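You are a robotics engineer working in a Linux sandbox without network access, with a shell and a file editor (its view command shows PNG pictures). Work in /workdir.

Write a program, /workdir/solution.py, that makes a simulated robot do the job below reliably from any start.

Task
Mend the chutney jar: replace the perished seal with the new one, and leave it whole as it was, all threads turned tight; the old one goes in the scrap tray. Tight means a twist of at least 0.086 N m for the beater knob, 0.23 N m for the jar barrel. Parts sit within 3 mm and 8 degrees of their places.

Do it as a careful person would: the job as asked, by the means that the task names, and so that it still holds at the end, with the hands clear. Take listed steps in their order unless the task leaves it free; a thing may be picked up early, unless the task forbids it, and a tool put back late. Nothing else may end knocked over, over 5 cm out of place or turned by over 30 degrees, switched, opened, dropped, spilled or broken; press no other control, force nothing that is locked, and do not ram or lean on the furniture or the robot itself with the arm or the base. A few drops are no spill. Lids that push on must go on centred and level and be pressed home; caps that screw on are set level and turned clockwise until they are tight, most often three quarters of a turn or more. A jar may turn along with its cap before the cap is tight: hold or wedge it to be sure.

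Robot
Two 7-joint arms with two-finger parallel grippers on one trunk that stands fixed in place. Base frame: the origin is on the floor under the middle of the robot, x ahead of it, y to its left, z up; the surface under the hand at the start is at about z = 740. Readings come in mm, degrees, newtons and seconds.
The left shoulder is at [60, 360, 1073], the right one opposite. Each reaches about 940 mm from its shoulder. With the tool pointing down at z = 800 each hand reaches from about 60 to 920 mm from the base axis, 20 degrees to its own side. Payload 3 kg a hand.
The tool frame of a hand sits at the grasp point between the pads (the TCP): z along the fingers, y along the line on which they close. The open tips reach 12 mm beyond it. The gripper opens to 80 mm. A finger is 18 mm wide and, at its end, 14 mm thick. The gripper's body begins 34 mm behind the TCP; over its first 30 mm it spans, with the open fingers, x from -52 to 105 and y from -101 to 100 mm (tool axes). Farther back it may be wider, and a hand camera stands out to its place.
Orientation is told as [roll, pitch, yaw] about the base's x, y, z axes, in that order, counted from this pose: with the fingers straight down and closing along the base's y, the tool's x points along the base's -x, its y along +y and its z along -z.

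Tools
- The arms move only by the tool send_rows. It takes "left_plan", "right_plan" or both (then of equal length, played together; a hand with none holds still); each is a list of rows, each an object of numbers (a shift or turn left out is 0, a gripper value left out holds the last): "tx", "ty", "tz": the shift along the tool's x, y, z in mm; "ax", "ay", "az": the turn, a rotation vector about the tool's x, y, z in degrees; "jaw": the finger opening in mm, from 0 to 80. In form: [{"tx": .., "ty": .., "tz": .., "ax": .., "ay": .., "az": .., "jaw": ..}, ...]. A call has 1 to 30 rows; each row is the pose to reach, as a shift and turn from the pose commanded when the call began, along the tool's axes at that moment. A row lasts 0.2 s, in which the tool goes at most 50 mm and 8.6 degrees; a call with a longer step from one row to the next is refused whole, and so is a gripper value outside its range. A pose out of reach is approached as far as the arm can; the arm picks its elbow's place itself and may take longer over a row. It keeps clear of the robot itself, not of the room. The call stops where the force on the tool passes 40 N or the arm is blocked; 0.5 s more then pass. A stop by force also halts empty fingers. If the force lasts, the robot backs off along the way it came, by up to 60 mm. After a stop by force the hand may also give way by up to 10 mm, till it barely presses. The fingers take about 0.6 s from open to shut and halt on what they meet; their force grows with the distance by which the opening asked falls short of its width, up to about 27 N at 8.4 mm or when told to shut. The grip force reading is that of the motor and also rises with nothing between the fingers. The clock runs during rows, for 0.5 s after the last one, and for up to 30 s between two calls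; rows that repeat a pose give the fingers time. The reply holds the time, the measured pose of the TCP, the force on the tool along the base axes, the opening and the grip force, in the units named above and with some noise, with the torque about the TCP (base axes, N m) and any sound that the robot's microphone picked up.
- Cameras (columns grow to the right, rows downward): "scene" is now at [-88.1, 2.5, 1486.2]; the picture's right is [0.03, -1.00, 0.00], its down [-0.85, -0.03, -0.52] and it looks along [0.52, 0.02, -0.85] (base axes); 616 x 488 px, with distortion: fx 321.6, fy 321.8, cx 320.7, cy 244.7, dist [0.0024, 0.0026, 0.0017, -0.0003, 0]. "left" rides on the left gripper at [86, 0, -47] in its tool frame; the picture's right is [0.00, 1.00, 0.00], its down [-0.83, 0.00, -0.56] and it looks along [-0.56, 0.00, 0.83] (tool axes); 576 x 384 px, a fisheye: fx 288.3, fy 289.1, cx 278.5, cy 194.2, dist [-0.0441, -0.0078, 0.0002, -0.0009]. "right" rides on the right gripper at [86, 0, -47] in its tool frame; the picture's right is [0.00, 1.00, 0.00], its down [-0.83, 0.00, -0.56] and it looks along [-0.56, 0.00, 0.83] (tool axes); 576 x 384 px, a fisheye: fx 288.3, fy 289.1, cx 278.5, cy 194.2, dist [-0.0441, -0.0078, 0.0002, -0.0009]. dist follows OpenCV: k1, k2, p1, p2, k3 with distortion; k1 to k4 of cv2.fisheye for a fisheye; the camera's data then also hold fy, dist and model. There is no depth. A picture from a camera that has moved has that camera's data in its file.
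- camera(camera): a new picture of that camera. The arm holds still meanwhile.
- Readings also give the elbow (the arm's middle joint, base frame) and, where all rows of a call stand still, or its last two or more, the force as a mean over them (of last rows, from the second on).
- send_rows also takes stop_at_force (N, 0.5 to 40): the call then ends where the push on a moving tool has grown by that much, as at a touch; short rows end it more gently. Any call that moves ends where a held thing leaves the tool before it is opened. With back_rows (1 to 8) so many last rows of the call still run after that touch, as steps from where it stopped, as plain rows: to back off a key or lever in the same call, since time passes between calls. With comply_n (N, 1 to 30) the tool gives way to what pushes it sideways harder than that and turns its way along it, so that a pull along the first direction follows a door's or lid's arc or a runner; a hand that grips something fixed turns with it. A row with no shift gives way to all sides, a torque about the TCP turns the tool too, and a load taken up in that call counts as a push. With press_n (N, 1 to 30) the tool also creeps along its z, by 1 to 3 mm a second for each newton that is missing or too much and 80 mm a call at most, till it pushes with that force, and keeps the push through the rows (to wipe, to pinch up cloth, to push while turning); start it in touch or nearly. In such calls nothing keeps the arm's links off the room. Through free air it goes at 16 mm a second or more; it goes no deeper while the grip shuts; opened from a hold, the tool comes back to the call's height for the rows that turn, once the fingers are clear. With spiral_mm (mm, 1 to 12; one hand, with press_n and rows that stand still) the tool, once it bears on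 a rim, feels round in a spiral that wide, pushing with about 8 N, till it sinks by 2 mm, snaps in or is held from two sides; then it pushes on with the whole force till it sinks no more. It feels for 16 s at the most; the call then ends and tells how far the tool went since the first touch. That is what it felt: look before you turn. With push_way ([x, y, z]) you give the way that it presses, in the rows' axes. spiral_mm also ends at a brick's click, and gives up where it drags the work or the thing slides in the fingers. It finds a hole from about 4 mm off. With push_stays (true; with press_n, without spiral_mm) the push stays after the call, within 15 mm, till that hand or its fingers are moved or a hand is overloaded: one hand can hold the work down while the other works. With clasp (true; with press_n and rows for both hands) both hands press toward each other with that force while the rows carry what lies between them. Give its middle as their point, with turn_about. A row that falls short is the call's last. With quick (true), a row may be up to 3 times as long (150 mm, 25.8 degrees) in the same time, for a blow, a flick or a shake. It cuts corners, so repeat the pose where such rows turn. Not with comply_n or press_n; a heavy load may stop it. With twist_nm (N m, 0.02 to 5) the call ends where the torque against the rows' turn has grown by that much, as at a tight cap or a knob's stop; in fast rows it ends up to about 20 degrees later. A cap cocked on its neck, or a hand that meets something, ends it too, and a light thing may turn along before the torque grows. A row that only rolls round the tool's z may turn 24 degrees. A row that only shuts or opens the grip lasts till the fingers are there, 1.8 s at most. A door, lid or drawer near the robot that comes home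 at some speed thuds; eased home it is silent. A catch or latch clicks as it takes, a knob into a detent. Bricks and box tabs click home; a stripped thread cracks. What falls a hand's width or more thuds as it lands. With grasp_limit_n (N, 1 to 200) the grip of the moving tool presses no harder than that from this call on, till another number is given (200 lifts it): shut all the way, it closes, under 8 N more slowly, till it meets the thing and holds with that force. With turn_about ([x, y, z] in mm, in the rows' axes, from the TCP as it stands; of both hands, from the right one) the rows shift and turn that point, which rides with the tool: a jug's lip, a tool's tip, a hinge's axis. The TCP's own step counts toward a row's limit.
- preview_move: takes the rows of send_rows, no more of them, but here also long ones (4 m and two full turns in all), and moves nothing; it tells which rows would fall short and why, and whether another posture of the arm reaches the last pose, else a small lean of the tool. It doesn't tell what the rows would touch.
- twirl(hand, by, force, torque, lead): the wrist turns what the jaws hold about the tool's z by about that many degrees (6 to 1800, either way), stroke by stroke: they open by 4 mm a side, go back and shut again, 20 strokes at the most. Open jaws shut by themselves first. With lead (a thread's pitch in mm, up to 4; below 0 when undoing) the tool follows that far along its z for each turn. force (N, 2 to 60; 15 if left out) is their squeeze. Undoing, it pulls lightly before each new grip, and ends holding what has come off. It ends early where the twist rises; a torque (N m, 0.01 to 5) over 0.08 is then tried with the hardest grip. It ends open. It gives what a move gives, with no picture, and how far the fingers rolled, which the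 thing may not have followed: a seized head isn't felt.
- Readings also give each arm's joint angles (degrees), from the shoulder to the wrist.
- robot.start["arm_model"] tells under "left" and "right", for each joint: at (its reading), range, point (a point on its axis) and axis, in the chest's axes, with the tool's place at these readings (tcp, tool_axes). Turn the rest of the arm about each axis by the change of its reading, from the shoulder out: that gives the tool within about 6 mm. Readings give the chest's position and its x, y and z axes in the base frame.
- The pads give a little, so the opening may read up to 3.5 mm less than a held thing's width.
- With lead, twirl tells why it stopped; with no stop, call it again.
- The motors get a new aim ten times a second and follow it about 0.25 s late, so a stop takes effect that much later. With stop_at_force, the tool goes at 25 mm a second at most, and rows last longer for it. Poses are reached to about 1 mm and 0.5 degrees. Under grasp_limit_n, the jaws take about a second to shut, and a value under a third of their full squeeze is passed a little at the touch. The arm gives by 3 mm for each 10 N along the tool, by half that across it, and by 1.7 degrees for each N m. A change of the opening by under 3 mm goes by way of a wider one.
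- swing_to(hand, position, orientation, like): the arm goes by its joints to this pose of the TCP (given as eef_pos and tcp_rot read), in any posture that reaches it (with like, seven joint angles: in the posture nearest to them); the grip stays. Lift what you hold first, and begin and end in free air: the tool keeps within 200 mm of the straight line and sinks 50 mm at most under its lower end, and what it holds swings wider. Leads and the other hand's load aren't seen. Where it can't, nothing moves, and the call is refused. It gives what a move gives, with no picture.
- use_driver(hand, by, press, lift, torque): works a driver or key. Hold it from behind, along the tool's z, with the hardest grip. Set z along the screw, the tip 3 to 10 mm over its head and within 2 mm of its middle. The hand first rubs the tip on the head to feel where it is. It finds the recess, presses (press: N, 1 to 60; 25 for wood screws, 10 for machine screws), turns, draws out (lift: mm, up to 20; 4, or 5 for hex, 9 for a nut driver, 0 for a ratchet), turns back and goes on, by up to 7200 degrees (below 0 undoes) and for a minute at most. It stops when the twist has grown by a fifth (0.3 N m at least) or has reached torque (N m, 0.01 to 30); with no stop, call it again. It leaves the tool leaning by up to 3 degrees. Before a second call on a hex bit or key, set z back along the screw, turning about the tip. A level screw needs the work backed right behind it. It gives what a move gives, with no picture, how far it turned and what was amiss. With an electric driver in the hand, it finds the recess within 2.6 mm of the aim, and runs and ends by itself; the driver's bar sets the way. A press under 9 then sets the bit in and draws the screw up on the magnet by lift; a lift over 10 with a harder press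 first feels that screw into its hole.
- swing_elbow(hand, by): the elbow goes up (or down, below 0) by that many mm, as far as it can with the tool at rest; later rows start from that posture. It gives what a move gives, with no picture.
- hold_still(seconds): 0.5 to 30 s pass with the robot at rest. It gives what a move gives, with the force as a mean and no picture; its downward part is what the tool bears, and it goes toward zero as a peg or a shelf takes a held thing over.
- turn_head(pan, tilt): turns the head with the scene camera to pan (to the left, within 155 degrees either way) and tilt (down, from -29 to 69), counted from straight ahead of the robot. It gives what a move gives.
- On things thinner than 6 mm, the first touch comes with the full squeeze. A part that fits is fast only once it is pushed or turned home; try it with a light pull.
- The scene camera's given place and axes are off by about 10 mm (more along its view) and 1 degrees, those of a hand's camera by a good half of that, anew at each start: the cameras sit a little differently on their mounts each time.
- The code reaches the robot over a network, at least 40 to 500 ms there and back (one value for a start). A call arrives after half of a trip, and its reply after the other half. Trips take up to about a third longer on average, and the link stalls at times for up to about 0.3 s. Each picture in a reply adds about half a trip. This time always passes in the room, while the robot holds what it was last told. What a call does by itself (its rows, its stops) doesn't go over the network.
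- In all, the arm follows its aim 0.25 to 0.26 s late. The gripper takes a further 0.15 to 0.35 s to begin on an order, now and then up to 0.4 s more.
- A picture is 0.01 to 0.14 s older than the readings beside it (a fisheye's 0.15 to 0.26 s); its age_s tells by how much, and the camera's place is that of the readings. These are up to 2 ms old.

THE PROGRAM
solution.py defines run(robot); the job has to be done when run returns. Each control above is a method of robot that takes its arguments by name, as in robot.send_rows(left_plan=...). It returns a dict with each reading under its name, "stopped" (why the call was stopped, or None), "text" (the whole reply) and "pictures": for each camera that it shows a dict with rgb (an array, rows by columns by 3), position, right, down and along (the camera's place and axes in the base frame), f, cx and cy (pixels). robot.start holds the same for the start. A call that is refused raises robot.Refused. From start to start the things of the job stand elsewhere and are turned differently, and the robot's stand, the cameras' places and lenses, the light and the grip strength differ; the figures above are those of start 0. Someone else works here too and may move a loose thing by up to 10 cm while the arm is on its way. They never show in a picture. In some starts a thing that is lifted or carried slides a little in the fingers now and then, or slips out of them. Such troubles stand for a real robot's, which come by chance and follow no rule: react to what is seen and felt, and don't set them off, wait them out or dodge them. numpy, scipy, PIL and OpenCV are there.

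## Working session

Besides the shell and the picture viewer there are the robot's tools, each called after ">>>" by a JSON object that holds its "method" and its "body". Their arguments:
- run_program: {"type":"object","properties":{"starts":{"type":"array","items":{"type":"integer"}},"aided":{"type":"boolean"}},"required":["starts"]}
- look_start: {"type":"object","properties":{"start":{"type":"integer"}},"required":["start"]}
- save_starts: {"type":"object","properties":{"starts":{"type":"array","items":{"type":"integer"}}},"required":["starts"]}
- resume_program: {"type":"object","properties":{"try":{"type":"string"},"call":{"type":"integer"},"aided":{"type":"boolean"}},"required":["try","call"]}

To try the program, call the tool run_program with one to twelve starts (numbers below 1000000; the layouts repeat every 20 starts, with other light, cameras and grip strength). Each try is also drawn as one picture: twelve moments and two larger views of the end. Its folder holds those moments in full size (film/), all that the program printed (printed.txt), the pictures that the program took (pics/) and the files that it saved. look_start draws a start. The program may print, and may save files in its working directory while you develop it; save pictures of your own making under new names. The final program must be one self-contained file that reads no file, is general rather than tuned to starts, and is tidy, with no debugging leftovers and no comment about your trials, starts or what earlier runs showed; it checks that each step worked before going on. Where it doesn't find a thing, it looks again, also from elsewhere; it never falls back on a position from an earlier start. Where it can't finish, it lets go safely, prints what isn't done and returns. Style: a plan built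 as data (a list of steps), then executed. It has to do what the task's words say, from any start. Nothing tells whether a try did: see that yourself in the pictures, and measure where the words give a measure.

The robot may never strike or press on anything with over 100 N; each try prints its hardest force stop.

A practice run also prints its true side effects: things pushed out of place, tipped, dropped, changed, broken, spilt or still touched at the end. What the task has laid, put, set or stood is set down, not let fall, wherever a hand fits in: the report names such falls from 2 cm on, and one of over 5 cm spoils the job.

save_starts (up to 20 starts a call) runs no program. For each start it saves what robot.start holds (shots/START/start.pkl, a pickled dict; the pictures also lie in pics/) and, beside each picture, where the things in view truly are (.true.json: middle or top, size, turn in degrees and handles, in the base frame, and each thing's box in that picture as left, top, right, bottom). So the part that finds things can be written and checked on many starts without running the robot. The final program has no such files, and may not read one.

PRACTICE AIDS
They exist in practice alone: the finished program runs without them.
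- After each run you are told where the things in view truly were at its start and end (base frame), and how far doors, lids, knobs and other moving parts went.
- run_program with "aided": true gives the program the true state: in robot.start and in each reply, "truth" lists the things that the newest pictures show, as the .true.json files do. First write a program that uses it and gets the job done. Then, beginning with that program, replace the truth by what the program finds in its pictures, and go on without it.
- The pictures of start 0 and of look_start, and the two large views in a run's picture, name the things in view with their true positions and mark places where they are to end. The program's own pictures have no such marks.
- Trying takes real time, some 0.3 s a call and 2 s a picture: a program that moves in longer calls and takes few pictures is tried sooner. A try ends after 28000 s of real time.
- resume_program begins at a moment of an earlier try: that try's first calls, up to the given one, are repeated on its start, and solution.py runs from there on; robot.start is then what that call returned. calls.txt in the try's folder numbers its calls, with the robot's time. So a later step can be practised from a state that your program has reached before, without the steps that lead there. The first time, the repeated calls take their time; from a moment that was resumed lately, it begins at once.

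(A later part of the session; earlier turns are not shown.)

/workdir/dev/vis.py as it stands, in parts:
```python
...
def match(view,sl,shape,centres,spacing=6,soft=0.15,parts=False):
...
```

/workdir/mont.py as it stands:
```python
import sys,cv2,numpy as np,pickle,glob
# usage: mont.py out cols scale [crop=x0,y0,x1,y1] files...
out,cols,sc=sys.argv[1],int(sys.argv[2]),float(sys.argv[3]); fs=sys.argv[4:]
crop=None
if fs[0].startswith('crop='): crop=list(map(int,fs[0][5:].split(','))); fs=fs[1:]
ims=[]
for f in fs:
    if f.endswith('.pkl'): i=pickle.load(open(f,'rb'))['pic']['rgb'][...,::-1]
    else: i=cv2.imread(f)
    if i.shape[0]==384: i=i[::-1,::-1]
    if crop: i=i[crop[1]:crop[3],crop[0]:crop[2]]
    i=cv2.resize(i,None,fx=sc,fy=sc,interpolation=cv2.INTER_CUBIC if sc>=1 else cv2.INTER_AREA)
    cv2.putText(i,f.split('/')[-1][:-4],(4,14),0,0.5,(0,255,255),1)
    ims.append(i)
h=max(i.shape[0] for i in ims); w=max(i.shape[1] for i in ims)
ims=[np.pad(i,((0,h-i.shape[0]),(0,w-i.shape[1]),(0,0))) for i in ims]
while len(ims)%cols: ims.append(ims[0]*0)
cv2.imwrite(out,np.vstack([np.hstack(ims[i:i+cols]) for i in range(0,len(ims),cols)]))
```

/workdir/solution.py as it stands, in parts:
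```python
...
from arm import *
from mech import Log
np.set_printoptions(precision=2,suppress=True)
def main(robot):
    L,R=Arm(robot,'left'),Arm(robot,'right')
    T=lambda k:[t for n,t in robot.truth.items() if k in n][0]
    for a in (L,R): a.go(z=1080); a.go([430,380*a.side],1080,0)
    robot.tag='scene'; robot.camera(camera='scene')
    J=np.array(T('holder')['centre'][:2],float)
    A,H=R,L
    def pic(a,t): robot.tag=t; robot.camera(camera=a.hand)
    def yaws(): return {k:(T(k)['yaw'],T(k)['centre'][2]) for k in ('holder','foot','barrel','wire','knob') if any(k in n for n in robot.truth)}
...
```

>>> {"method": "run_program", "body": {"starts": [9,10], "aided": true}}

```text
start 9: the program ran to its end; ended at 6 s after 5 calls; force stops 0; side effects: none; picture: runs/015_start9/film.png
truly, at the start (base frame, mm): jar holder middle [607.0, 30.0, 754.0], turned -135.0 degrees; jar foot middle [604.0, 33.0, 790.0], turned -135.0 degrees; new seal middle [627.0, 307.0, 760.0], turned -83.0 degrees; jar barrel middle [607.0, 30.0, 822.0], turned -135.0 degrees; chutney jar lid middle [607.0, 30.0, 879.0], turned -135.0 degrees; scrap top [639.0, -260.0, 744.0], turned -65.0 degrees; spares board middle [627.0, 307.0, 751.0], turned -83.0 degrees; scrap tray middle [639.0, -260.0, 751.0], turned -65.0 degrees; chutney jar leaflet middle [868.0, 276.0, 873.0], turned -74.0 degrees
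truly, at the end (base frame, mm): jar holder middle [607.0, 30.0, 754.0], turned -135.0 degrees; jar foot middle [604.0, 33.0, 790.0], turned -135.0 degrees; new seal middle [627.0, 307.0, 760.0], turned -83.0 degrees; jar barrel middle [607.0, 30.0, 822.0], turned -135.0 degrees; chutney jar lid middle [607.0, 30.0, 879.0], turned -135.0 degrees; scrap top [639.0, -260.0, 744.0], turned -65.0 degrees; spares board middle [627.0, 307.0, 751.0], turned -83.0 degrees; scrap tray middle [639.0, -260.0, 751.0], turned -65.0 degrees

.
.
.
.
.
.
.
.
.
.
.
.
.
.
.
.
.
.
.
.
.
.
.
.
.
.
.
.
.
.
.
.
.
.
.
.
.
.
.
.
.
.
.
.
.
.
.
.
.
.
.
.
.
.
.
.
.
.
.
.
.
.
.
.
.
.
.
.
.
.
.
.
.
.
.
.
.
.
.
.
.
.
.
.
.
.
.
.
.
.
.
.
.
.
.
.
.
.
.
.
.
.
.
.
.
.
.
.
.
.
.
.
.
.
.
.
.
.
.
.
.
.
.
.
.
.
.
.
.
.
.
.
.
.
.
.
.
.
.
.
.
.
.
.
.
.
.
.
.
.
.
.
.
.
.
.
.
.
.
.
.
.
.
.
.
.
.
.
.
.
.
.
.
.
.
.
.
.
.
.
.
.
.
.
.
.
.
.
.
.
.
.
.
.
.
.
.
.
.
.
.
.
.
.
.
.
.
.
.
.
.
.
.
.
.
.
.
.
.
.
.
.
.
.
.
.
.
.
.
.
.
.
.
.
.
.
.
.
.
.
.
.
.
.
.
.
.
.
.
.
.
.
.
.
.
.
.
.
.
.
.
.
.
.
.
.
.
.
.
.
.
.
.
.
.
.
.
.
.
.
.
.
.
.
.
.
.
.
.
.
.
.
.
.
.
.
.
.
.
.
.
.
.
.
.
.
.
.
.
.
.
.
.
.
.
.
.
.
.
.
.
.
.
.
.
.
.
.
.
.
.
.
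.
.
.
.
.
.
.
.
.
.
.
.
.
.
.
.
.
.
.
.
.
.
.
.
.
.
.
.
.
.
.
.
.
.
.
.
.
.
.
.
.
.
.
.
.
.
.
.
.
.
.
.
.
.
.
.
.
.
.
.
.
.
.
.
.
.
.
.
.
.
.
.
.
.
.
.
.
.
.
.
.
.
.
.
.
.
.
.
.
.
.
.
.
.
.
.
.
.
.
.
.
.
.
.
.
.
.
.
.
.
.
.
.
.
.
.
.
.
.
.
.
.
.
.
.
.
.
.
.
.
.
.
.
.
.
.
.
.
.
.
.
.
.
.
.
.
.
.
.
.
.
.
.
.
.
.
.
.
.
.
.
.
.
.
.
.
.
.
.
.
.
.
.
.
.
.
.
.
.
.
.
.
.
.
.
.
.
.
.
.
.
.
.
.
.
.
.
.
.
.
.
.
.
.
.
.
.
.
.
.
.
.
.
.
.
.
.
.
.
.
.
.
.
.
.
.
.
.
.
.
.
.
.
.
.
.
.
.
.
.
.
.
.
.
.
.
.
.
.
.
.
.
.
.
.
.
.
.
.
.
.
.
.
.
.
.
.
.
.
.
.
.
.
.
.
.
.
.
.
.
.
.
.
.
.
.
.
.
.
.
.
.
.
.
.
.
.
.
.
.
.
.
.
.
.
.
.
.
.
.
.
.
.
.
.
.
.
.
.
.
.
.
.
.
.
.
.
.
.
.
.
.
.
.
.
.
.
.
.
.
.
.
.
.
.
.
.
.
.
.
.
.
.
.
.
.
.
.
.
.
.
.
.
.
.
.
.
.
.
.
.
.
.
.
.
.
.
.
.
.
.
.
.
.
.
.
.
.
.
.
.
.
.
.
.
.
.
.
.
.
.
.
.
.
.
.
.
.
.
.
.
.
.
.
.
.
.
.
.
.
.
.
.
.
.
.
.
.
.
.
.
.
.
.
.
.
.
.
.
.
.
.
.
.
.
.
.
.
.
.
.
.
.
.
.
.
.
.
.
.
.
.
.
.
.
.
.
.
.
.
.
.
.
.
.
.
.
.
.
.
.
.
.
.
.
.
.
.
.
.
.
.
.
.
.
.
.
.
.
.
.
.
.
.
.
.
.
.
.
.
.
.
.
.
.
.
.
.
.
.
.
.
.
.
.
.
.
.
.
.
.
.
.
.
.
.
.
.
.
.
.
.
.
.
.
.
.
.
.
.
.
.
.
.
.
.
.
.
.
.
.
.
.
.
.
.
.
.
.
.
.
.
.
.
.
.
.
.
.
.
.
.
.
.
.
.
.
.
.
.
.
.
.
.
.
.
.
.
.
.
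.
.
.
.
.
.
.
.
.
.
.
.
.
.
.
.
.
.
.
.
.
.
.
.
.
.
.
.
.
.
.
.
.
.
.
.
.
.
.
.
.
.
.
.
.
.
.
.
.
.
.
.
.
.
.
.
.
.
.
.
.
.
.
.
.
.
.
.
.
.
.
.
.
.
.
.
.
.
.
.
.
.
.
.
.
.
.
.
.
.
.
.
.
.
.
.
.
.
.
.
.
.
.
.
.
.
.
.
.
.
.
.
.
.
.
.
.
.
.
.
.
.
.
.
.
.
.
.
.
.
.
.
.
.
.
.
.
.
.
.
.
.
.
.
.
.
.
.
.
.
.
.
.
.
.
.
.
.
.
.
.
.
.
.
.
.
.
.
.
.
.
.
.
.
.
.
.
.
.
.
.
.
.
.
.
.
.
.
.
.
.
.
.
.
.
.
.
.
.
.
.
.
.
.
.
.
.
.
.
.
.
.
.
.
.
.
.
.
.
.
.
.
.
.
.
.
.
.
.
.
.
.
.
.
.
.
.
.
.
.
.
.
.
.
.
.
.
.
.
.
.
.
.
.
.
.
.
.
.
.
.
.
.
.
.
.
.
.
.
.
.
.
.
.
.
.
.
.
.
.
.
.
.
.
.
.
.
.
.
.
.
.
.
.
.
.
.
.
.
.
.
.
.
.
.
.
.
.
.
.
.
.
.
.
.
.
.

start 10: the program ran to its end; ended at 6 s after 5 calls; force stops 0; side effects: none; picture: runs/015_start10/film.png
truly, at the start (base frame, mm): jar holder middle [612.0, 9.0, 754.0], turned -116.0 degrees; jar foot middle [608.0, 11.0, 790.0], turned -116.0 degrees; new seal middle [634.0, 332.0, 760.0], turned -87.0 degrees; jar barrel middle [612.0, 9.0, 822.0], turned -116.0 degrees; chutney jar lid middle [612.0, 9.0, 879.0], turned -116.0 degrees; scrap top [697.0, -212.0, 744.0], turned -111.0 degrees; spares board middle [634.0, 332.0, 751.0], turned -87.0 degrees; scrap tray middle [697.0, -212.0, 751.0], turned -111.0 degrees
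truly, at the end (base frame, mm): jar holder middle [612.0, 9.0, 754.0], turned -116.0 degrees; jar foot middle [608.0, 11.0, 790.0], turned -116.0 degrees; new seal middle [634.0, 332.0, 760.0], turned -87.0 degrees; jar barrel middle [612.0, 9.0, 822.0], turned -116.0 degrees; chutney jar lid middle [612.0, 9.0, 879.0], turned -116.0 degrees; scrap top [697.0, -212.0, 744.0], turned -111.0 degrees; spares board middle [634.0, 332.0, 751.0], turned -87.0 degrees

.
.
.
.
.
.
.
.
.
.
.
.
.
.
.
.
.
.
.
.
.
.
.
.
.
.
.
.
.
.
.
.
.
.
.
.
.
.
.
.
.
.
.
.
.
.
.
.
.
.
.
.
.
.
.
.
.
.
.
.
.
.
.
.
.
.
.
.
.
.
.
.
.
.
.
.
.
.
.
.
.
.
.
.
.
.
.
.
.
.
.
.
.
.
.
.
.
.
.
.
.
.
.
.
.
.
.
.
.
.
.
.
.
.
.
.
.
.
.
.
.
.
.
.
.
.
.
.
.
.
.
.
.
.
.
.
.
.
.
.
.
.
.
.
.
.
.
.
.
.
.
.
.
.
.
.
.
.
.
.
.
.
.
.
.
.
.
.
.
.
.
.
.
.
.
.
.
.
.
.
.
.
.
.
.
.
.
.
.
.
.
.
.
.
.
.
.
.
.
.
.
.
.
.
.
.
.
.
.
.
.
.
.
.
.
.
.
.
.
.
.
.
.
.
.
.
.
.
.
.
.
.
.
.
.
.
.
.
.
.
.
.
.
.
.
.
.
.
.
.
.
.
.
.
.
.
.
.
.
.
.
.
.
.
.
.
.
.
.
.
.
.
.
.
.
.
.
.
.
.
.
.
.
.
.
.
.
.
.
.
.
.
.
.
.
.
.
.
.
.
.
.
.
.
.
.
.
.
.
.
.
.
.
.
.
.
.
.
.
.
.
.
.
.
.
.
.
.
.
.
.
.
.
.
.
.
.
.
.
.
.
.
.
.
.
.
.
.
.
.
.
.
.
.
.
.
.
.
.
.
.
.
.
.
.
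.
.
.
.
.
.
.
.
.
.
.
.
.
.
.
.
.
.
.
.
.
.
.
.
.
.
.
.
.
.
.
.
.
.
.
.
.
.
.
.
.
.
.
.
.
.
.
.
.
.
.
.
.
.
.
.
.
.
.
.
.
.
.
.
.
.
.
.
.
.
.
.
.
.
.
.
.
.
.
.
.
.
.
.
.
.
.
.
.
.
.
.
.
.
.
.
.
.
.
.
.
.
.
.
.
.
.
.
.
.
.
.
.
.
.
.
.
.
.
.
.
.
.
.
.
.
.
.
.
.
.
.
.
.
.
.
.
.
.
.
.
.
.
.
.
.
.
.
.
.
.
.
.
.
.
.
.
.
.
.
.
.
.
.
.
.
.
.
.
.
.
.
.
.
.
.
.
.
.
.
.
.
.
.
.
.
.
.
.
.
.
.
.
.
.
.
.
.
.
.
.
.
.
.
.
.
.
.
.
.
.
.
.
.
.
.
.
.
.
.
.
.
.
.
.
.
.
.
.
.
.
.
.
.
.
.
.
.
.
.
.
.
.
.
.
.
.
.
.
.
.
.
.
.
.
.
.
.
.
.
.
.
.
.
.
.
.
.
.
.
.
.
.
.
.
.
.
.
.
.
.
.
.
.
.
.
.
.
.
.
.
.
.
.
.
.
.
.
.
.
.
.
.
.
.
.
.
.
.
.
.
.
.
.
.
.
.
.
.
.
.
.
.
.
.
.
.
.
.
.
.
.
.
.
.
.
.
.
.
.
.
.
.
.
.
.
.
.
.
.
.
.
.
.
.
.
.
.
.
.
.
.
.
.
.
.
.
.
.
.
.
.
.
.
.
.
.
.
.
.
.
.
.
.
.
.
.
.
.
.
.
.
.
.
.
.
.
.
.
.
.
.
.
.
.
.
.
.
.
.
.
.
.
.
.
.
.
.
.
.
.
.
.
.
.
.
.
.
.
.
.
.
.
.
.
.
.
.
.
.
.
.
.
.
.
.
.
.
.
.
.
.
.
.
.
.
.
.
.
.
.
.
.
.
.
.
.
.
.
.
.
.
.
.
.
.
.
.
.
.
.
.
.
.
.
.
.
.
.
.
.
.
.
.
.
.
.
.
.
.
.
.
.
.
.
.
.
.
.
.
.
.
.
.
.
.
.
.
.
.
.
.
.
.
.
.
.
.
.
.
.
.
.
.
.
.
.
.
.
.
.
.
.
.
.
.
.
.
.
.
.
.
.
.
.
.
.
.
.
.
.
.
.
.
.
.
.
.
.
.
.
.
.
.
.
.
.
.
.
.
.
.
.
.
.
.
.
.
.
.
.
.
.
.
.
.
.
.
.
.
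.
.
.
.
.
.
.
.
.
.
.
.
.
.
.
.
.
.
.
.
.
.
.
.
.
.
.
.
.
.
.
.
.
.
.
.
.
.
.
.
.
.
.
.
.
.
.
.
.
.
.
.
.
.
.
.
.
.
.
.
.
.
.
.
.
.
.
.
.
.
.
.
.
.
.
.
.
.
.
.
.
.
.
.
.
.
.
.
.
.
.
.
.
.
.
.
.
.
.
.
.
.
.
.
.
.
.
.
.
.
.
.
.
.
.
.
.
.
.
.
.
.
.
.
.
.
.
.
.
.
.
.
.
.
.
.
.
.
.
.
.
.
.
.
.
.
.
.
.
.
.
.
.
.
.
.
.
.
.
.
.
.
.
.
.
.
.
.
.
.
.
.
.
.
.
.
.
.
.
.
.
.
.
.
.
.
.
.
.
.
.
.
.
.
.
.
.
.
.
.
.
.
.
.
.
.
.
.
.
.
.
.
.
.
.
.
.
.
.
.
.
.
.
.
.
.
.
.
.
.
.
.
.
.
.
.
.
.
.
.
.
.
.
.
.
.
.
.
.
.
.
.
.
.
.
.
.
.
.
.
.
.
.
.
.
.
.
.
.
.
.
.
.
.
.
.
.
.
.
.
.
.
.
.
```

```bash
cd /workdir; grep -v '^\.$' runs/015_start9/printed.txt | cut -c1-250
```

```text
Tue Dec 22 08:23:39 2026
1 send_ l  t 0.9 p [543.5, 273.6, 1079.9] r [0.0, 0.0, 0.0] F [0.3, -0.8, -0.6] Tz 0.02 w 80.0 0.1
2 send_ l  t 2.4 p [431.7, 379.5, 1078.4] r [-0.1, -0.1, 0.0] F [0.5, 0.2, 0.3] Tz 0.02 w 80.0 0.0
3 send_ r  t 3.4 p [498.7, -155.6, 1080.8] r [0.0, 0.0, 0.0] F [-0.3, 0.4, -0.4] Tz -0.02 w 79.8 0.0
4 send_ r  t 5.5 p [429.7, -380.3, 1077.8] r [0.1, 0.0, 0.0] F [-0.3, -0.3, -0.4] Tz 0.02 w 79.8 0.0
Traceback (most recent call last):
  File "solution.py", line 53, in run
    try: main(Log(robot))
         ~~~~^^^^^^^^^^^^
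  File "solution.py", line 11, in main
    robot.tag='scene'; robot.camera(camera='scene')
                       ~~~~~~~~~~~~^^^^^^^^^^^^^^^^
  File "/workdir/dev/mech.py", line 22, in call
    pickle.dump(dict(pic=rep['pictures'][k['camera']],truth=rep.get('truth'),all=dict(s.truth),rep=s.last,cam=k['camera'],mount=getattr(s,'mounts',{}).get(k['camera'])),open(f'{s.n:03d}_{s.tag.replace(" ","_")}.pkl','wb'))
                                                                                                                                ^^^^^^^^^^^^^^^^^^^^^^^^^^
AttributeError: 'function' object has no attribute 'get'

Tue Dec 22 08:23:44 2026
```

```bash
cd /workdir; cat > dev/log.py <<'E'
import pickle,time,sys,re,inspect
import numpy as np
class Log:
    """robot wrapper: writes every call to log.txt, pickles the pictures"""
    def __init__(s,robot,keep=True):
        s.r=robot; s.start=robot.start; s.Refused=robot.Refused; s.truth={}; s.n=0; s.tag=''; s.note(s.start); s.mounts={}; s.last=None; s.f=open('log.txt','w',buffering=1); s.keep=keep; s.job=None
    def say(s,*a): print(*a,file=s.f)
    def note(s,rep):
        for x in rep.get('truth') or []: s.truth[x['name']]=x
    def __getattr__(s,name):
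        def call(**k):
            try: rep=getattr(s.r,name)(**k)
            except s.Refused as e: s.say('REFUSED',name,e); raise
            s.n+=1; s.note(rep)
            if name=='camera':
                m=s.mounts.get(k['camera'])
                if s.job is not None and k['camera']!='scene': m=getattr(s.job,k['camera']).mount
                if s.keep: pickle.dump(dict(pic=rep['pictures'][k['camera']],truth=rep.get('truth'),all=dict(s.truth),rep=s.last,cam=k['camera'],mount=m),open(f'{s.n:03d}_{s.tag.replace(" ","_")}.pkl','wb'))
                s.say(s.n,'camera',k['camera'],s.tag); return rep
            if 't' in rep:
                s.last={a:b for a,b in rep.items() if a not in('pictures',)}
                h=k.get('hand') or ('left' if 'left_plan' in k else 'right'); g=lambda a:rep.get(h+'_'+a)
                o={a[:5]:b for a,b in k.items() if 'plan' not in a and a not in('hand','like','orientation','position','quick')}
                st=rep.get('stopped') and re.sub(r'stopped in |\(\w+ hand\): |the force on the tool changed.*|; the commanded.*','',rep['stopped'])
                line=' '.join(map(str,[s.n,name[:5].replace('send_',''),h[0],o or '','t',rep['t'],'p',g('eef_pos'),'r',g('tcp_rot'),'F',g('ft_force'),'Tz',g('wrist_torque')[2],'w',g('gripper_width'),g('gripper_force'),*(['heard='+str(rep['heard'])] if rep.get('heard') else []),*(['STOP',st] if st else []),*(['REACH'] if 'out of reach' in rep['text'] else [])]))
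                s.say(line.replace(', ',',').replace("'",''))
            return rep
        return call
    def tr(s,*names): s.say('      TRUTH',*[f"{n[-12:]}{t['centre']}y{t['yaw']}t{t['tilt']}".replace('.0','').replace(', ',',') for n,t in s.truth.items() if 'centre' in t and (not names or any(x in n for x in names))])
E
sed -i 's/from mech import Log/from log import Log/; s/^def main(robot):/def main(robot):\n    print=robot.say/; s/; print(.\.\\n.\*1300)//' solution.py; tail -5 solution.py
```

```text
def run(robot):
    print(time.ctime())
    try: main(Log(robot))
    except Exception: print(traceback.format_exc())
    print(time.ctime())
```

>>> {"method": "run_program", "body": {"starts": [9,10], "aided": true}}

```text
start 9: the program ran to its end; ended at 385 s after 217 calls; force stops 0; side effects: none; picture: runs/016_start9/film.png
truly, at the start (base frame, mm): jar holder middle [607.0, 30.0, 754.0], turned -135.0 degrees; jar foot middle [604.0, 33.0, 790.0], turned -135.0 degrees; new seal middle [627.0, 307.0, 760.0], turned -83.0 degrees; jar barrel middle [607.0, 30.0, 822.0], turned -135.0 degrees; chutney jar lid middle [607.0, 30.0, 879.0], turned -135.0 degrees; scrap top [639.0, -260.0, 744.0], turned -65.0 degrees; spares board middle [627.0, 307.0, 751.0], turned -83.0 degrees; scrap tray middle [639.0, -260.0, 751.0], turned -65.0 degrees; chutney jar leaflet middle [868.0, 276.0, 873.0], turned -74.0 degrees
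truly, at the end (base frame, mm): jar holder middle [606.0, 30.0, 754.0], turned -153.0 degrees; jar foot middle [604.0, 34.0, 790.0], turned -154.0 degrees; new seal middle [627.0, 307.0, 760.0], turned -83.0 degrees; nylon washer middle [606.0, 30.0, 800.0], turned -154.0 degrees; thrust washer middle [606.0, 30.0, 806.0], turned -153.0 degrees; wire beater middle [606.0, 30.0, 815.0], turned -153.0 degrees; beater knob middle [606.0, 30.0, 826.0], turned 156.0 degrees; jar barrel middle [546.0, -160.0, 784.0], turned 56.0 degrees; chutney jar lid middle [728.0, -70.0, 759.0], turned 108.0 degrees; scrap top [639.0, -260.0, 744.0], turned -65.0 degrees; spares board middle [627.0, 307.0, 751.0], turned -83.0 degrees; scrap tray middle [639.0, -260.0, 751.0], turned -65.0 degrees; chutney jar leaflet middle [868.0, 276.0, 873.0], turned -74.0 degrees
Tue Dec 22 08:24:36 2026
Tue Dec 22 08:38:10 2026

start 10: the program ran to its end; ended at 345 s after 217 calls; force stops 0; side effects: none; picture: runs/016_start10/film.png
truly, at the start (base frame, mm): jar holder middle [612.0, 9.0, 754.0], turned -116.0 degrees; jar foot middle [608.0, 11.0, 790.0], turned -116.0 degrees; new seal middle [634.0, 332.0, 760.0], turned -87.0 degrees; jar barrel middle [612.0, 9.0, 822.0], turned -116.0 degrees; chutney jar lid middle [612.0, 9.0, 879.0], turned -116.0 degrees; scrap top [697.0, -212.0, 744.0], turned -111.0 degrees; spares board middle [634.0, 332.0, 751.0], turned -87.0 degrees; scrap tray middle [697.0, -212.0, 751.0], turned -111.0 degrees
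truly, at the end (base frame, mm): jar holder middle [612.0, 9.0, 754.0], turned -133.0 degrees; jar foot middle [608.0, 12.0, 790.0], turned -136.0 degrees; new seal middle [634.0, 332.0, 760.0], turned -87.0 degrees; nylon washer middle [612.0, 9.0, 800.0], turned -135.0 degrees; thrust washer middle [612.0, 9.0, 806.0], turned -135.0 degrees; wire beater middle [612.0, 9.0, 815.0], turned -135.0 degrees; beater knob middle [612.0, 9.0, 826.0], turned 168.0 degrees; jar barrel middle [551.0, -181.0, 784.0], turned 75.0 degrees; chutney jar lid middle [732.0, -91.0, 759.0], turned 129.0 degrees; scrap top [697.0, -212.0, 744.0], turned -111.0 degrees; scrap tray middle [697.0, -212.0, 751.0], turned -111.0 degrees; spares board middle [634.0, 332.0, 751.0], turned -87.0 degrees
Tue Dec 22 08:24:38 2026
Tue Dec 22 08:36:58 2026
```

```bash
cd /workdir; f=runs/016_start9/log.txt; grep -n "err" $f; grep "##" $f | sed "s/'//g; s/\.0,/,/g; s/\.0)/)/g; s/ F \[[^]]*\]//; s/, 754//; s/, 790//; s/, 815//; s/, 822//; s/None//" | cut -c1-150 | awk 'NR<=62'
```

```text
9:swing err [-0.   -0.01  0.48 -1.7  -0.2  -1.7 ]
11:err [ 0.14 -0.25  0.27 -2.2   0.   -2.3 ]
13:err [-0.08  0.09 -0.09 -0.38 -0.05 -0.37] [-0.32  0.37 -0.39 -1.5  -0.2  -1.5 ]
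24:swing err [-0.3 -0.4  0.  -0.1  0.1  0.3]
   ## undo 2.0 Tz -0.14 {holder: (-135), foot: (-133, 791), barrel: (-133), wire: (-133), knob: (-133, 826)} 
   ## undo 4.0 Tz -0.38 {holder: (-135), foot: (-133, 791), barrel: (-131), wire: (-133), knob: (-133, 826)} 
   ## undo 6.0 Tz -0.39 {holder: (-135), foot: (-133, 791), barrel: (-129), wire: (-133), knob: (-133, 826)} 
   ## undo 8.0 Tz -0.39 {holder: (-135), foot: (-133, 791), barrel: (-127), wire: (-133), knob: (-133, 826)} 
   ## undo 10.0 Tz -0.35 {holder: (-135), foot: (-133, 791), barrel: (-125), wire: (-133), knob: (-133, 826)} 
   ## undo 12.0 Tz -0.32 {holder: (-135), foot: (-133, 791), barrel: (-123), wire: (-133), knob: (-133, 826)} 
   ## undo 14.0 Tz -0.33 {holder: (-135), foot: (-133, 791), barrel: (-121), wire: (-133), knob: (-133, 826)} 
   ## undo 16.0 Tz -0.17 {holder: (-135), foot: (-133, 791), barrel: (-119), wire: (-133), knob: (-133, 826)} 
   ## undo 18.0 Tz -0.29 {holder: (-135), foot: (-133, 791), barrel: (-117), wire: (-133), knob: (-133, 826)} 
   ## undo 20.0 Tz -0.2 {holder: (-135), foot: (-133, 791), barrel: (-115), wire: (-133), knob: (-133, 826)} 
   ## undo 22.0 Tz -0.17 {holder: (-135), foot: (-133, 791), barrel: (-113, 823), wire: (-133), knob: (-133, 826)} 
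   ## undo 24.0 Tz -0.14 {holder: (-135), foot: (-133, 791), barrel: (-111), wire: (-133), knob: (-133, 826)} 
   ## undo 26.0 Tz -0.13 {holder: (-135), foot: (-133, 791), barrel: (-109, 823), wire: (-133), knob: (-133, 826)} 
   ## undo 28.0 Tz -0.07 {holder: (-135), foot: (-133, 791), barrel: (-107, 823), wire: (-133), knob: (-133, 826)} 
   ## undo 30.0 Tz -0.05 {holder: (-135), foot: (-133, 791), barrel: (-105, 823), wire: (-133), knob: (-133, 826)} 
   ## undo 32.0 Tz -0.05 {holder: (-135), foot: (-133, 791), barrel: (-103, 823), wire: (-133), knob: (-133, 826)} 
   ## undo 34.0 Tz -0.02 {holder: (-135), foot: (-133, 791), barrel: (-101, 823), wire: (-133), knob: (-133, 826)} 
   ## undo 36.0 Tz -0.06 {holder: (-135), foot: (-133, 791), barrel: (-99, 823), wire: (-133), knob: (-133, 826)} 
   ## undo 38.0 Tz -0.04 {holder: (-135), foot: (-133, 791), barrel: (-97, 823), wire: (-133), knob: (-133, 826)} 
   ## undo 40.0 Tz -0.04 {holder: (-135), foot: (-133), barrel: (-95, 823), wire: (-133), knob: (-133, 826)} 
   ## undo 42.0 Tz -0.05 {holder: (-135), foot: (-133, 791), barrel: (-93, 823), wire: (-133), knob: (-133, 826)} 
   ## undo 44.0 Tz -0.02 {holder: (-135), foot: (-133, 791), barrel: (-91, 823), wire: (-133), knob: (-133, 826)} 
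   ## undo 46.0 Tz -0.04 {holder: (-135), foot: (-133, 791), barrel: (-89, 823), wire: (-133), knob: (-133, 826)} 
   ## undo 48.0 Tz -0.08 {holder: (-135), foot: (-133, 791), barrel: (-87, 823), wire: (-133), knob: (-133, 826)} 
   ## undo 50.0 Tz -0.04 {holder: (-135), foot: (-133), barrel: (-85, 823), wire: (-133), knob: (-133, 826)} 
   ## stopped in row 4 (right hand): the torque grew by the amount asked; the commanded pose is now the measured one [606.8  29.9 851.5   0.    0.2  2
   ## tight 20.9 Tz 0.04 {holder: (-135), foot: (-136, 791), barrel: (-114), wire: (-136), knob: (-136, 826)} 
   ## tight 18.9 Tz 0.13 {holder: (-135), foot: (-136), barrel: (-116), wire: (-136), knob: (-136, 826)} 
   ## tight 16.9 Tz 0.15 {holder: (-135), foot: (-136), barrel: (-117), wire: (-136), knob: (-136, 826)} 
   ## tight 14.9 Tz 0.14 {holder: (-135), foot: (-136), barrel: (-120), wire: (-136), knob: (-136, 826)} 
   ## tight 12.9 Tz 0.23 {holder: (-135), foot: (-137), barrel: (-121), wire: (-137), knob: (-137, 826)} 
   ## tight 10.9 Tz 0.25 {holder: (-135), foot: (-137), barrel: (-123), wire: (-137), knob: (-137, 826)} 
   ## tight 8.9 Tz 0.29 {holder: (-135), foot: (-137, 791), barrel: (-125), wire: (-137), knob: (-137, 826)} 
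   ## tight 6.9 Tz 0.11 {holder: (-135), foot: (-137, 791), barrel: (-128, 823), wire: (-137), knob: (-137, 826)} 
   ## tight 4.9 Tz 0.36 {holder: (-135), foot: (-137, 791), barrel: (-129, 823), wire: (-137), knob: (-137, 826)} 
   ## tight 2.9 Tz 0.37 {holder: (-135), foot: (-137, 791), barrel: (-131, 823), wire: (-137), knob: (-137, 826)} 
   ## tight 0.9 Tz 0.38 {holder: (-135), foot: (-137, 791), barrel: (-133), wire: (-137), knob: (-137, 826)} 
   ## tight -1.1 Tz 0.36 {holder: (-135), foot: (-137, 791), barrel: (-135), wire: (-137), knob: (-137, 826)} 
   ## tight pressed -3.1 Tz 0.44 {holder: (-135), foot: (-137), barrel: (-137), wire: (-137), knob: (-137, 826)} 
   ## tight pressed -5.1 Tz 0.39 {holder: (-135), foot: (-137, 791), barrel: (-137), wire: (-137), knob: (-137, 826)} 
   ## tight pressed -7.1 Tz 0.46 {holder: (-135), foot: (-137), barrel: (-137), wire: (-137), knob: (-137, 826)} 
   ## tight pressed -9.1 Tz 0.61 {holder: (-136), foot: (-138), barrel: (-138), wire: (-138), knob: (-138, 826)} 
   ## tight pressed -11.1 Tz 0.67 {holder: (-138), foot: (-140), barrel: (-140), wire: (-140), knob: (-140, 826)} 
   ## tight pressed -13.1 Tz 0.68 {holder: (-140), foot: (-142, 791), barrel: (-142), wire: (-142), knob: (-142, 826)} 
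   ## tight pressed -15.1 Tz 0.67 {holder: (-142), foot: (-144, 791), barrel: (-144), wire: (-144), knob: (-144, 826)} 
   ## tight pressed -17.1 Tz 0.59 {holder: (-144), foot: (-146), barrel: (-146), wire: (-146), knob: (-146, 826)} 
   ## tight pressed -19.1 Tz 0.66 {holder: (-146), foot: (-148), barrel: (-148), wire: (-148), knob: (-148, 826)} 
   ## tight pressed -21.1 Tz 0.7 {holder: (-148), foot: (-150), barrel: (-150), wire: (-150), knob: (-150, 826)} 
   ## tight pressed -23.1 Tz 0.63 {holder: (-150), foot: (-152), barrel: (-152), wire: (-152), knob: (-152, 826)} 
   ## tight pressed -25.1 Tz 0.56 {holder: (-152), foot: (-154, 791), barrel: (-154), wire: (-154), knob: (-154, 826)} 
   ##stroke 0 [-0.1 -0.4  0.6 -0.1 -0.1 -0.1] [-0.91  2.45  2.18] {holder: (-152), foot: (-152, 791), barrel: (86, 825), wire: (-152), knob: (-152, 82
   ##stroke 1 [-0.3  0.  -0.2  0.1  0.  -0.1] [-2.14 -0.51  2.75] {holder: (-152), foot: (-152, 791), barrel: (-34, 828), wire: (-152), knob: (-152, 8
   ##stroke 2 [ 0.6  0.3 -1.1  0.2  0.  -0.4] [-0.85  0.25 -1.28] {holder: (-152), foot: (-153), barrel: (-154, 828), wire: (-153), knob: (-153, 826)}
   ##lift [ 0.01 -0.16 -1.43] {holder: (-152), foot: (-153), barrel: (-154, 833), wire: (-153), knob: (-153, 826)}
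   ## undo 1.9 Tz -0.07 {holder: (-152), foot: (-152, 791), barrel: (56, 784), wire: (-152), knob: (-151, 826)} 
   ## undo 3.9 Tz -0.02 {holder: (-152), foot: (-152, 791), barrel: (56, 784), wire: (-152), knob: (-149, 826)} 
   ## undo 5.9 Tz -0.07 {holder: (-152), foot: (-152, 791), barrel: (56, 784), wire: (-152), knob: (-147, 826)} 
   ## undo 7.9 Tz -0.03 {holder: (-152), foot: (-151, 791), barrel: (56, 784), wire: (-151), knob: (-145, 826)} 
   ## undo 9.9 Tz 0.03 {holder: (-152), foot: (-151, 791), barrel: (56, 784), wire: (-151), knob: (-143, 826)} 
   ## undo 11.9 Tz -0.02 {holder: (-152), foot: (-151, 791), barrel: (56, 784), wire: (-151), knob: (-141, 826)} 
   ## undo 13.9 Tz 0.01 {holder: (-152), foot: (-151), barrel: (56, 784), wire: (-151), knob: (-139, 826)} 
   ## undo 15.9 Tz 0.01 {holder: (-152), foot: (-151), barrel: (56, 784), wire: (-151), knob: (-137, 826)} 
```

```bash
cd /workdir; for s in 9 10; do echo; grep "##" runs/016_start$s/log.txt | python3 -c "
import sys,re
last=None
for l in sys.stdin:
    m=re.match(r'\s*## (\D+?\d*) (-?[\d.]+) Tz (\S+)',l)
    if not m: print('\n',l.strip()[:260]); last=None; continue
    y=dict(re.findall(r\"'(\w+)': \((-?\d+)\",l))
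    if m[1]!=last: print('\n'+m[1],end=': '); last=m[1]
    print(f\"{float(m[2]):.0f}:{m[3]}({y['holder']},{y['foot']},{y.get('knob') or y.get('barrel')})\",end=' ')
"; done | tail -n +8 | cut -c1-1300; grep -h heard runs/016_start*/log.txt | cut -c1-200
```

```text
 ##stroke 0 [-0.1 -0.4  0.6 -0.1 -0.1 -0.1] [-0.91  2.45  2.18] {'holder': (-152.0, 754.0), 'foot': (-152.0, 791.0), 'barrel': (86.0, 825.0), 'wire': (-152.0, 815.0), 'knob': (-152.0, 826.0)}

 ##stroke 1 [-0.3  0.  -0.2  0.1  0.  -0.1] [-2.14 -0.51  2.75] {'holder': (-152.0, 754.0), 'foot': (-152.0, 791.0), 'barrel': (-34.0, 828.0), 'wire': (-152.0, 815.0), 'knob': (-152.0, 826.0)}

 ##stroke 2 [ 0.6  0.3 -1.1  0.2  0.  -0.4] [-0.85  0.25 -1.28] {'holder': (-152.0, 754.0), 'foot': (-153.0, 790.0), 'barrel': (-154.0, 828.0), 'wire': (-153.0, 815.0), 'knob': (-153.0, 826.0)}

 ##lift [ 0.01 -0.16 -1.43] {'holder': (-152.0, 754.0), 'foot': (-153.0, 790.0), 'barrel': (-154.0, 833.0), 'wire': (-153.0, 815.0), 'knob': (-153.0, 826.0)}

undo: 2:-0.07(-152,-152,-151) 4:-0.02(-152,-152,-149) 6:-0.07(-152,-152,-147) 8:-0.03(-152,-151,-145) 10:0.03(-152,-151,-143) 12:-0.02(-152,-151,-141) 14:0.01(-152,-151,-139) 16:0.01(-152,-151,-137) 18:-0.01(-152,-151,-135) 20:-0.01(-152,-151,-133) 22:-0.02(-152,-152,-131) 24:-0.01(-152,-151,-129) 26:0.0(-152,-151,-127) 28:-0.01(-152,-151,-125) 30:-0.02(-152,-151,-123) 32:-0.03(-152,-152,-121) 34:-0.04(-152,-152,-119) 36:0.05(-152,-152,-117) 38:0.0(-152,-152,-115) 40:-0.03(-152,-151,-113) 42:0.01(-152,-151,-111) 44:-0.04(-152,-152,-109) 46:-0.01(-152,-153,-107) 48:0.07(-152,-153,-105) 50:0.01(-152,-152,-103) 
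 ## stopped in row 18 (right hand): the torque grew by the amount asked; the commanded pose is now the measured one [606.9  28.8 834.8   0.2   0.1  13. ] [606.9  28.8 834.8   0.2   0.1  13. ] {'holder': (-152.0, 754.0), 'foot': (-151.0, 791.0), 'barrel': (56.0,

stay: 13:-0.02(-152,-151,-140) 13:-0.01(-152,-151,-140) 13:-0.01(-152,-151,-140) 
undone with 6: 160:-0.01(-152,-153,-81) 160:0.02(-152,-153,-81) 160:0.0(-152,-153,-81) 
tight 6: 94:0.03(-152,-154,-143) 88:-0.02(-152,-154,-148) 82:0.05(-152,-153,-151) 76:0.04(-152,-153,-153) 70:0.03(-152,-153,-155) 64:0.06(-152,-153,-156) 58:0.05(-152,-153,-156) 52:0.01(-152,-153,-156) 46:0.01(-152,-153,-156) 40:0.02(-152,-153,-156) 
tight 12: 94:0.04(-152,-154,-161) 88:0.02(-152,-153,-161) 82:0.04(-152,-154,-161) 76:0.01(-152,-154,-161) 70:0.01(-152,-154,-163) 64:0.12(-152,-154,-166) 58:0.06(-152,-154,-168) 52:0.04(-152,-154,-169) 46:0.06(-152,-154,-169) 40:0.08(-152,-154,-169) 
tight full: 96:0.06(-152,-154,-172) 92:0.1(-152,-154,-176) 88:0.15(-152,-154,-180) 84:0.16(-152,-154,176) 80:0.18(-152,-154,173) 76:0.18(-152,-154,170) 72:0.2(-152,-154,166) 68:0.21(-152,-154,165) 64:0.18(-152,-154,165) 60:0.19(-152,-154,164) 56:0.13(-152,-154,164) 52:0.14(-152,-154,164) 48:0.13(-152,-154,164) 44:0.09(-152,-154,164) 40:0.14(-152,-154,164) 36:0.18(-152,-154,163) 32:0.23(-152,-154,163) 28:0.19(-152,-154,162) 24:0.14(-152,-154,162) 20:0.13(-152,-154,161) 16:0.12(-152,-154,161) 12:0.15(-152,-154,161) 8:0.09(-152,-154,161) 4:0.14(-152,-154,161) 0:0.11(-152,-154,161) -4:0.2(-152,-154,160) -8:0.18(-152,-154,160) -12:0.2(-153,-154,159) -16:0.21(-153,-154,159) -20:0.23(-153,-155,158) -24:0.1(-153,-155,158) -28:0.12(-153,-155,158) -32:0.11(-153,-155,158) -36:0.13(-153,-155,158) -40:0.15(-153,-155,158) -44:0.25(-153,-155,157) -48:0.2(-153,-155,157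) -52:0.19(-153,-155,156) -56:0.18(-153,-155,156) -60:0.19(-153,-155,156) 

undo: 2:-0.25(-116,-114,-114) 4:-0.37(-116,-114,-114) 6:-0.37(-116,-114,-114) 8:-0.44(-116,-114,-114) 10:-0.39(-116,-114,-114) 12:-0.32(-116,-114,-113) 14:-0.31(-116,-114,-113) 16:-0.27(-116,-114,-113) 18:-0.23(-116,-114,-113) 20:-0.19(-116,-114,-114) 22:-0.18(-116,-114,-113) 24:-0.16(-116,-113,-113) 26:-0.08(-116,-113,-113) 28:-0.05(-116,-114,-113) 30:-0.04(-116,-114,-113) 32:-0.06(-116,-114,-114) 34:0.0(-116,-114,-114) 36:-0.04(-116,-114,-114) 38:-0.03(-116,-114,-114) 40:-0.02(-116,-114,-114) 42:-0.03(-116,-114,-114) 44:-0.03(-116,-114,-114) 46:0.01(-116,-114,-114) 48:-0.03(-116,-114,-114) 50:-0.05(-116,-114,-114) 
 ## stopped in row 4 (right hand): the torque grew by the amount asked; the commanded pose is now the measured one [611.6   9.  850.3  -0.1   0.   22.6] [611.6   9.  850.3  -0.1   0.   22.6] {'holder': (-116.0, 754.0), 'foot': (-115.0, 790.0), 'barrel': (-93.0,

tight: 21:0.0(-116,-117,-117) 19:0.14(-116,-118,-117) 17:0.17(-116,-118,-118) 15:0.2(-116,-118,-118) 13:0.25(-116,-118,-118) 11:0.29(-116,-118,-118) 9:0.31(-116,-118,-118) 7:0.33(-116,-118,-118) 5:0.35(-116,-118,-118) 3:0.4(-116,-118,-118) 1:0.39(-116,-118,-118) -1:0.37(-116,-118,-118) 
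tight pressed: -3:0.41(-116,-118,-118) -5:0.58(-118,-120,-120) -7:0.56(-119,-122,-122) -9:0.56(-122,-124,-124) -11:0.58(-123,-125,-125) -13:0.57(-125,-127,-127) -15:0.62(-127,-129,-129) -17:0.66(-129,-131,-131) -19:0.63(-130,-132,-132) -21:0.23(-131,-133,-133) -23:0.41(-131,-133,-133) -25:0.64(-133,-135,-135) 
 ##stroke 0 [-0.8  0.5  0.  -0.1  0.1 -0.4] [-0.13 -0.73  0.01] {'holder': (-133.0, 754.0), 'foot': (-132.0, 791.0), 'barrel': (105.0, 825.0), 'wire': (-132.0, 815.0), 'knob': (-132.0, 826.0)}

 ##stroke 1 [ 0.   0.   0.9  0.   0.  -0.2] [-0.68 -0.56  2.58] {'holder': (-133.0, 754.0), 'foot': (-132.0, 790.0), 'barrel': (-15.0, 827.0), 'wire': (-131.0, 815.0), 'knob': (-131.0, 826.0)}

 ##stroke 2 [ 0.3  0.3 -0.5  0.   0.1 -0.2] [ 0.21  0.4  -1.16] {'holder': (-133.0, 754.0), 'foot': (-132.0, 790.0), 'barrel': (-134.0, 829.0), 'wire': (-132.0, 815.0), 'knob': (-132.0, 826.0)}

 ##lift [-0.09 -0.03 -1.41] {'holder': (-133.0, 754.0), 'foot': (-132.0, 790.0), 'barrel': (-134.0, 833.0), 'wire': (-132.0, 815.0), 'knob': (-132.0, 826.0)}

undo: 2:-0.05(-133,-132,-130) 4:-0.04(-133,-131,-128) 6:0.0(-133,-131,-126) 8:-0.01(-133,-131,-124) 10:-0.02(-133,-131,-122) 12:0.01(-133,-131,-119) 14:0.0(-133,-132,-117) 16:0.0(-133,-132,-116) 18:-0.01(-133,-132,-113) 20:-0.01(-133,-132,-112) 22:0.0(-133,-132,-110) 24:0.02(-133,-132,-107) 26:-0.04(-133,-132,-106) 28:-0.03(-133,-132,-104) 30:-0.03(-133,-132,-101) 32:-0.01(-133,-132,-99) 34:-0.01(-133,-132,-97) 36:0.01(-133,-132,-95) 38:-0.01(-133,-132,-93) 40:0.0(-133,-132,-91) 42:-0.03(-133,-132,-89) 44:0.02(-133,-132,-87) 46:0.0(-133,-132,-85) 48:-0.05(-133,-132,-83) 50:-0.04(-133,-133,-81) 
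 ## stopped in row 18 (right hand): the torque grew by the amount asked; the commanded pose is now the measured one [612.1   8.7 834.6   0.   -0.2  15. ] [612.1   8.7 834.6   0.   -0.2  15. ] {'holder': (-133.0, 754.0), 'foot': (-134.0, 790.0), 'barrel': (75.0,

stay: 15:-0.02(-133,-134,-116) 15:-0.05(-133,-134,-116) 15:-0.03(-133,-134,-116) 
undone with 6: 160:0.0(-133,-132,-56) 160:-0.02(-133,-132,-56) 160:0.0(-133,-132,-56) 
tight 6: 94:-0.02(-133,-135,-121) 88:0.01(-133,-135,-126) 82:-0.04(-133,-135,-127) 76:-0.03(-133,-135,-128) 70:0.0(-133,-135,-130) 64:-0.01(-133,-135,-131) 58:0.01(-133,-135,-135) 52:0.07(-133,-135,-136) 46:0.0(-133,-135,-137) 40:0.01(-133,-135,-137) 
tight 12: 94:0.01(-133,-135,-139) 88:0.04(-133,-135,-142) 82:0.02(-133,-135,-145) 76:0.01(-133,-135,-146) 70:0.03(-133,-135,-146) 64:-0.05(-133,-135,-146) 58:-0.02(-133,-135,-146) 52:0.03(-133,-135,-146) 46:0.03(-133,-135,-148) 40:0.06(-133,-135,-149) 
tight full: 96:0.04(-133,-135,-152) 92:0.1(-133,-135,-155) 88:0.1(-133,-135,-157) 84:0.05(-133,-135,-157) 80:0.08(-133,-135,-158) 76:0.03(-133,-135,-159) 72:0.11(-133,-135,-162) 68:0.1(-133,-135,-165) 64:0.13(-133,-135,-169) 60:0.14(-133,-135,-172) 56:0.18(-133,-135,-175) 52:0.2(-133,-135,-179) 48:0.27(-133,-135,177) 44:0.24(-133,-135,175) 40:0.23(-133,-135,174) 36:0.18(-133,-135,174) 32:0.21(-133,-135,174) 28:0.14(-133,-135,173) 24:0.17(-133,-135,173) 20:0.1(-133,-135,173) 16:0.04(-133,-135,173) 12:0.12(-133,-135,173) 8:0.22(-133,-135,172) 4:0.19(-133,-135,172) 0:0.2(-133,-135,172) -4:0.25(-133,-135,171) -8:0.24(-133,-135,171) -12:0.15(-133,-135,171) -16:0.13(-133,-135,171) -20:0.06(-133,-135,171) -24:0.05(-133,-135,170) -28:0.16(-133,-135,170) -32:0.27(-133,-136,170) -36:0.23(-133,-136,169) -40:0.2(-133,-136,169) -44:0.24(-133,-136,169) -48:0.18(-133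,-136,168) -52:0.11(-133,-136,168) -56:0.13(-133,-136,168) -60:0.06(-133,-136,168) 
15  r  t 26.9 p [611.6,8.5,904.1] r [0.0,0.1,115.7] F [1.0,0.0,-0.2] Tz -0.03 w 20.6 38.2 heard=pop
15  r  t 28.3 p [606.5,29.7,902.7] r [0.0,0.0,116.9] F [0.4,1.0,-0.1] Tz -0.01 w 20.8 28.8 heard=pop
```

```bash
cd /workdir; sed -n '7,40p' runs/016_start9/log.txt | cut -c1-170; grep -A12 "^t: " runs/016_start9/log.txt | head -14; grep -A3 "put knob" runs/013_start7/printed.txt | cut -c1-300; grep -A1 "put brass" runs/013_start2/printed.txt | cut -c1-300
python3 mont.py tmp/m.png 4 2 crop=170,110,430,340 runs/013_start{1,7,5,13}/*_see_old.pkl runs/013_start{1,7,2,13}/*_see_knob.pkl 2>&1 | tail -1
```

```text
7 camera right lid
8 swing l  t 14.8 p [562.2,118.3,895.4] r [-1.7,81.8,115.2] F [-0.2,0.2,-0.1] Tz -0.01 w 80.0 0.0
swing err [-0.   -0.01  0.48 -1.7  -0.2  -1.7 ]
9  l  t 15.9 p [571.3,100.4,822.4] r [-2.2,82.0,114.6] F [0.4,0.4,0.9] Tz 0.0 w 80.0 0.1
err [ 0.14 -0.25  0.27 -2.2   0.   -2.3 ]
10  l  t 19.7 p [602.2,39.2,812.0] r [-1.5,81.8,115.4] F [-0.4,-0.1,0.4] Tz -0.01 w 80.0 0.1
err [-0.08  0.09 -0.09 -0.38 -0.05 -0.37] [-0.32  0.37 -0.39 -1.5  -0.2  -1.5 ]
11  l  t 21.6 p [602.3,39.1,811.7] r [-0.5,82.2,116.5] F [0.7,-0.2,-0.5] Tz 0.05 w 66.6 28.8
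12  r  t 22.5 p [607.7,31.2,918.1] r [-0.1,-0.3,116.9] F [1.0,0.3,1.1] Tz 0.02 w 44.2 0.1
13  r  t 24.3 p [607.9,29.7,892.4] r [-0.1,-0.3,116.9] F [-0.2,0.2,-0.1] Tz -0.03 w 44.2 0.0
14  r  t 26.3 p [607.6,29.7,892.6] r [0.0,0.0,116.9] F [-0.7,0.3,-0.2] Tz 0.01 w 20.8 28.7
15  r  t 28.3 p [606.5,29.7,902.7] r [0.0,0.0,116.9] F [0.4,1.0,-0.1] Tz -0.01 w 20.8 28.8 heard=pop
16  r  t 30.1 p [607.5,30.6,925.1] r [0.0,0.0,116.9] F [0.5,0.3,-0.5] Tz 0.02 w 20.8 29.3
17  l  t 31.4 p [602.1,39.3,811.7] r [-0.4,82.2,116.5] F [0.2,0.1,-1.0] Tz -0.01 w 80.1 0.0
18  l  t 33.0 p [570.2,99.6,821.9] r [-0.4,82.1,116.5] F [-0.5,-1.3,-0.9] Tz 0.0 w 80.1 0.1
19  l  t 34.1 p [561.0,119.0,891.8] r [0.3,82.0,117.3] F [0.3,-0.2,-0.8] Tz -0.03 w 80.1 0.0
20 swing l  t 37.8 p [429.7,379.6,1080.0] r [-0.1,0.1,0.3] F [0.2,-0.6,-0.8] Tz 0.0 w 80.1 0.0
swing err [-0.3 -0.4  0.  -0.1  0.1  0.3]
21  r  t 39.6 p [727.7,-70.6,924.7] r [0.0,-0.1,0.3] F [-0.5,-0.1,-0.2] Tz 0.0 w 20.8 28.8
22  r  t 41.1 p [726.5,-71.4,778.3] r [0.0,-0.1,-0.1] F [0.3,1.1,0.7] Tz -0.02 w 20.8 28.6
23  r {stop_: 2} t 43.7 p [727.3,-70.0,773.2] r [-0.1,0.0,-0.1] F [0.8,0.7,0.0] Tz 0.0 w 20.8 29.2 STOP row 9 
24  r  t 45.1 p [727.3,-70.0,773.1] r [-0.1,0.0,-0.1] F [-0.1,1.4,0.1] Tz 0.0 w 44.6 0.0
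25  r  t 46.6 p [724.1,-70.1,918.6] r [-0.1,0.0,-0.1] F [0.1,-0.2,0.0] Tz -0.03 w 44.6 0.1
26  r  t 48.4 p [608.5,29.4,920.3] r [-0.1,-0.1,-0.1] F [-1.0,0.6,-0.5] Tz 0.0 w 80.0 0.0
27 camera right see barrel
28  r  t 49.9 p [606.0,31.5,874.8] r [-0.1,0.0,-0.1] F [-0.1,0.5,1.3] Tz 0.01 w 80.0 0.0
29  r  t 51.7 p [607.7,30.8,851.1] r [-0.1,0.0,-0.1] F [0.4,-0.4,-0.7] Tz -0.01 w 80.0 0.0
30  r  t 53.8 p [607.9,31.0,851.2] r [0.0,0.0,-0.2] F [-1.4,0.3,-0.3] Tz 0.01 w 67.5 28.9
t: 53.8
left_eef_pos: [429.8, 379.7, 1080.1]
left_tcp_rot: [-0.1, 0.2, -0.2]
left_ft_force: [-0.3, 0.3, -0.4]
left_mean force: [0.02, 0.09, -0.09]
left_wrist_torque: [0.02, -0.02, -0.01]
t: 53.8
left_eef_pos: [429.8, 379.7, 1080.1]
left_tcp_rot: [-0.1, 0.2, -0.2]
left_ft_force: [-0.3, 0.3, -0.4]
left_mean force: [0.02, 0.09, -0.09]
left_wrist_torque: [0.02, -0.02, -0.01]
left_gripper_width: 80.1
left_gripper_force: 0.0
left_joint angles: [-4.7, -32.0, 1.5, 148.5, 1.0, 63.7, -4.0]
left_elbow: [-37.8, 348.8, 1382.1]
right_eef_pos: [607.9, 31.0, 851.2]
right_tcp_rot: [0.0, 0.0, -0.2]
right_ft_force: [-1.4, 0.3, -0.3]
76 camera left put knob
      TRUTH [('beater knob', [585.0, 152.0, 749.0], -116.0, 0)]
77 send_ l  t 340.8 p [555.5, 159.0, 859.9] r [-0.1, -0.1, 0.1] F [0.0, 0.1, -0.9] Tz 0.03 w 35.9 0.2
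78 send_ l  t 342.3 p [700.5, 121.7, 878.2] r [0.0, 0.2, 0.1] F [0.7, 0.2, 0.2] Tz -0.05 w 50.1 0.0
112 camera right put brass
      TRUTH [('thrust washer', [676.0, 63.0, 743.0], -20.0, 0)]
```

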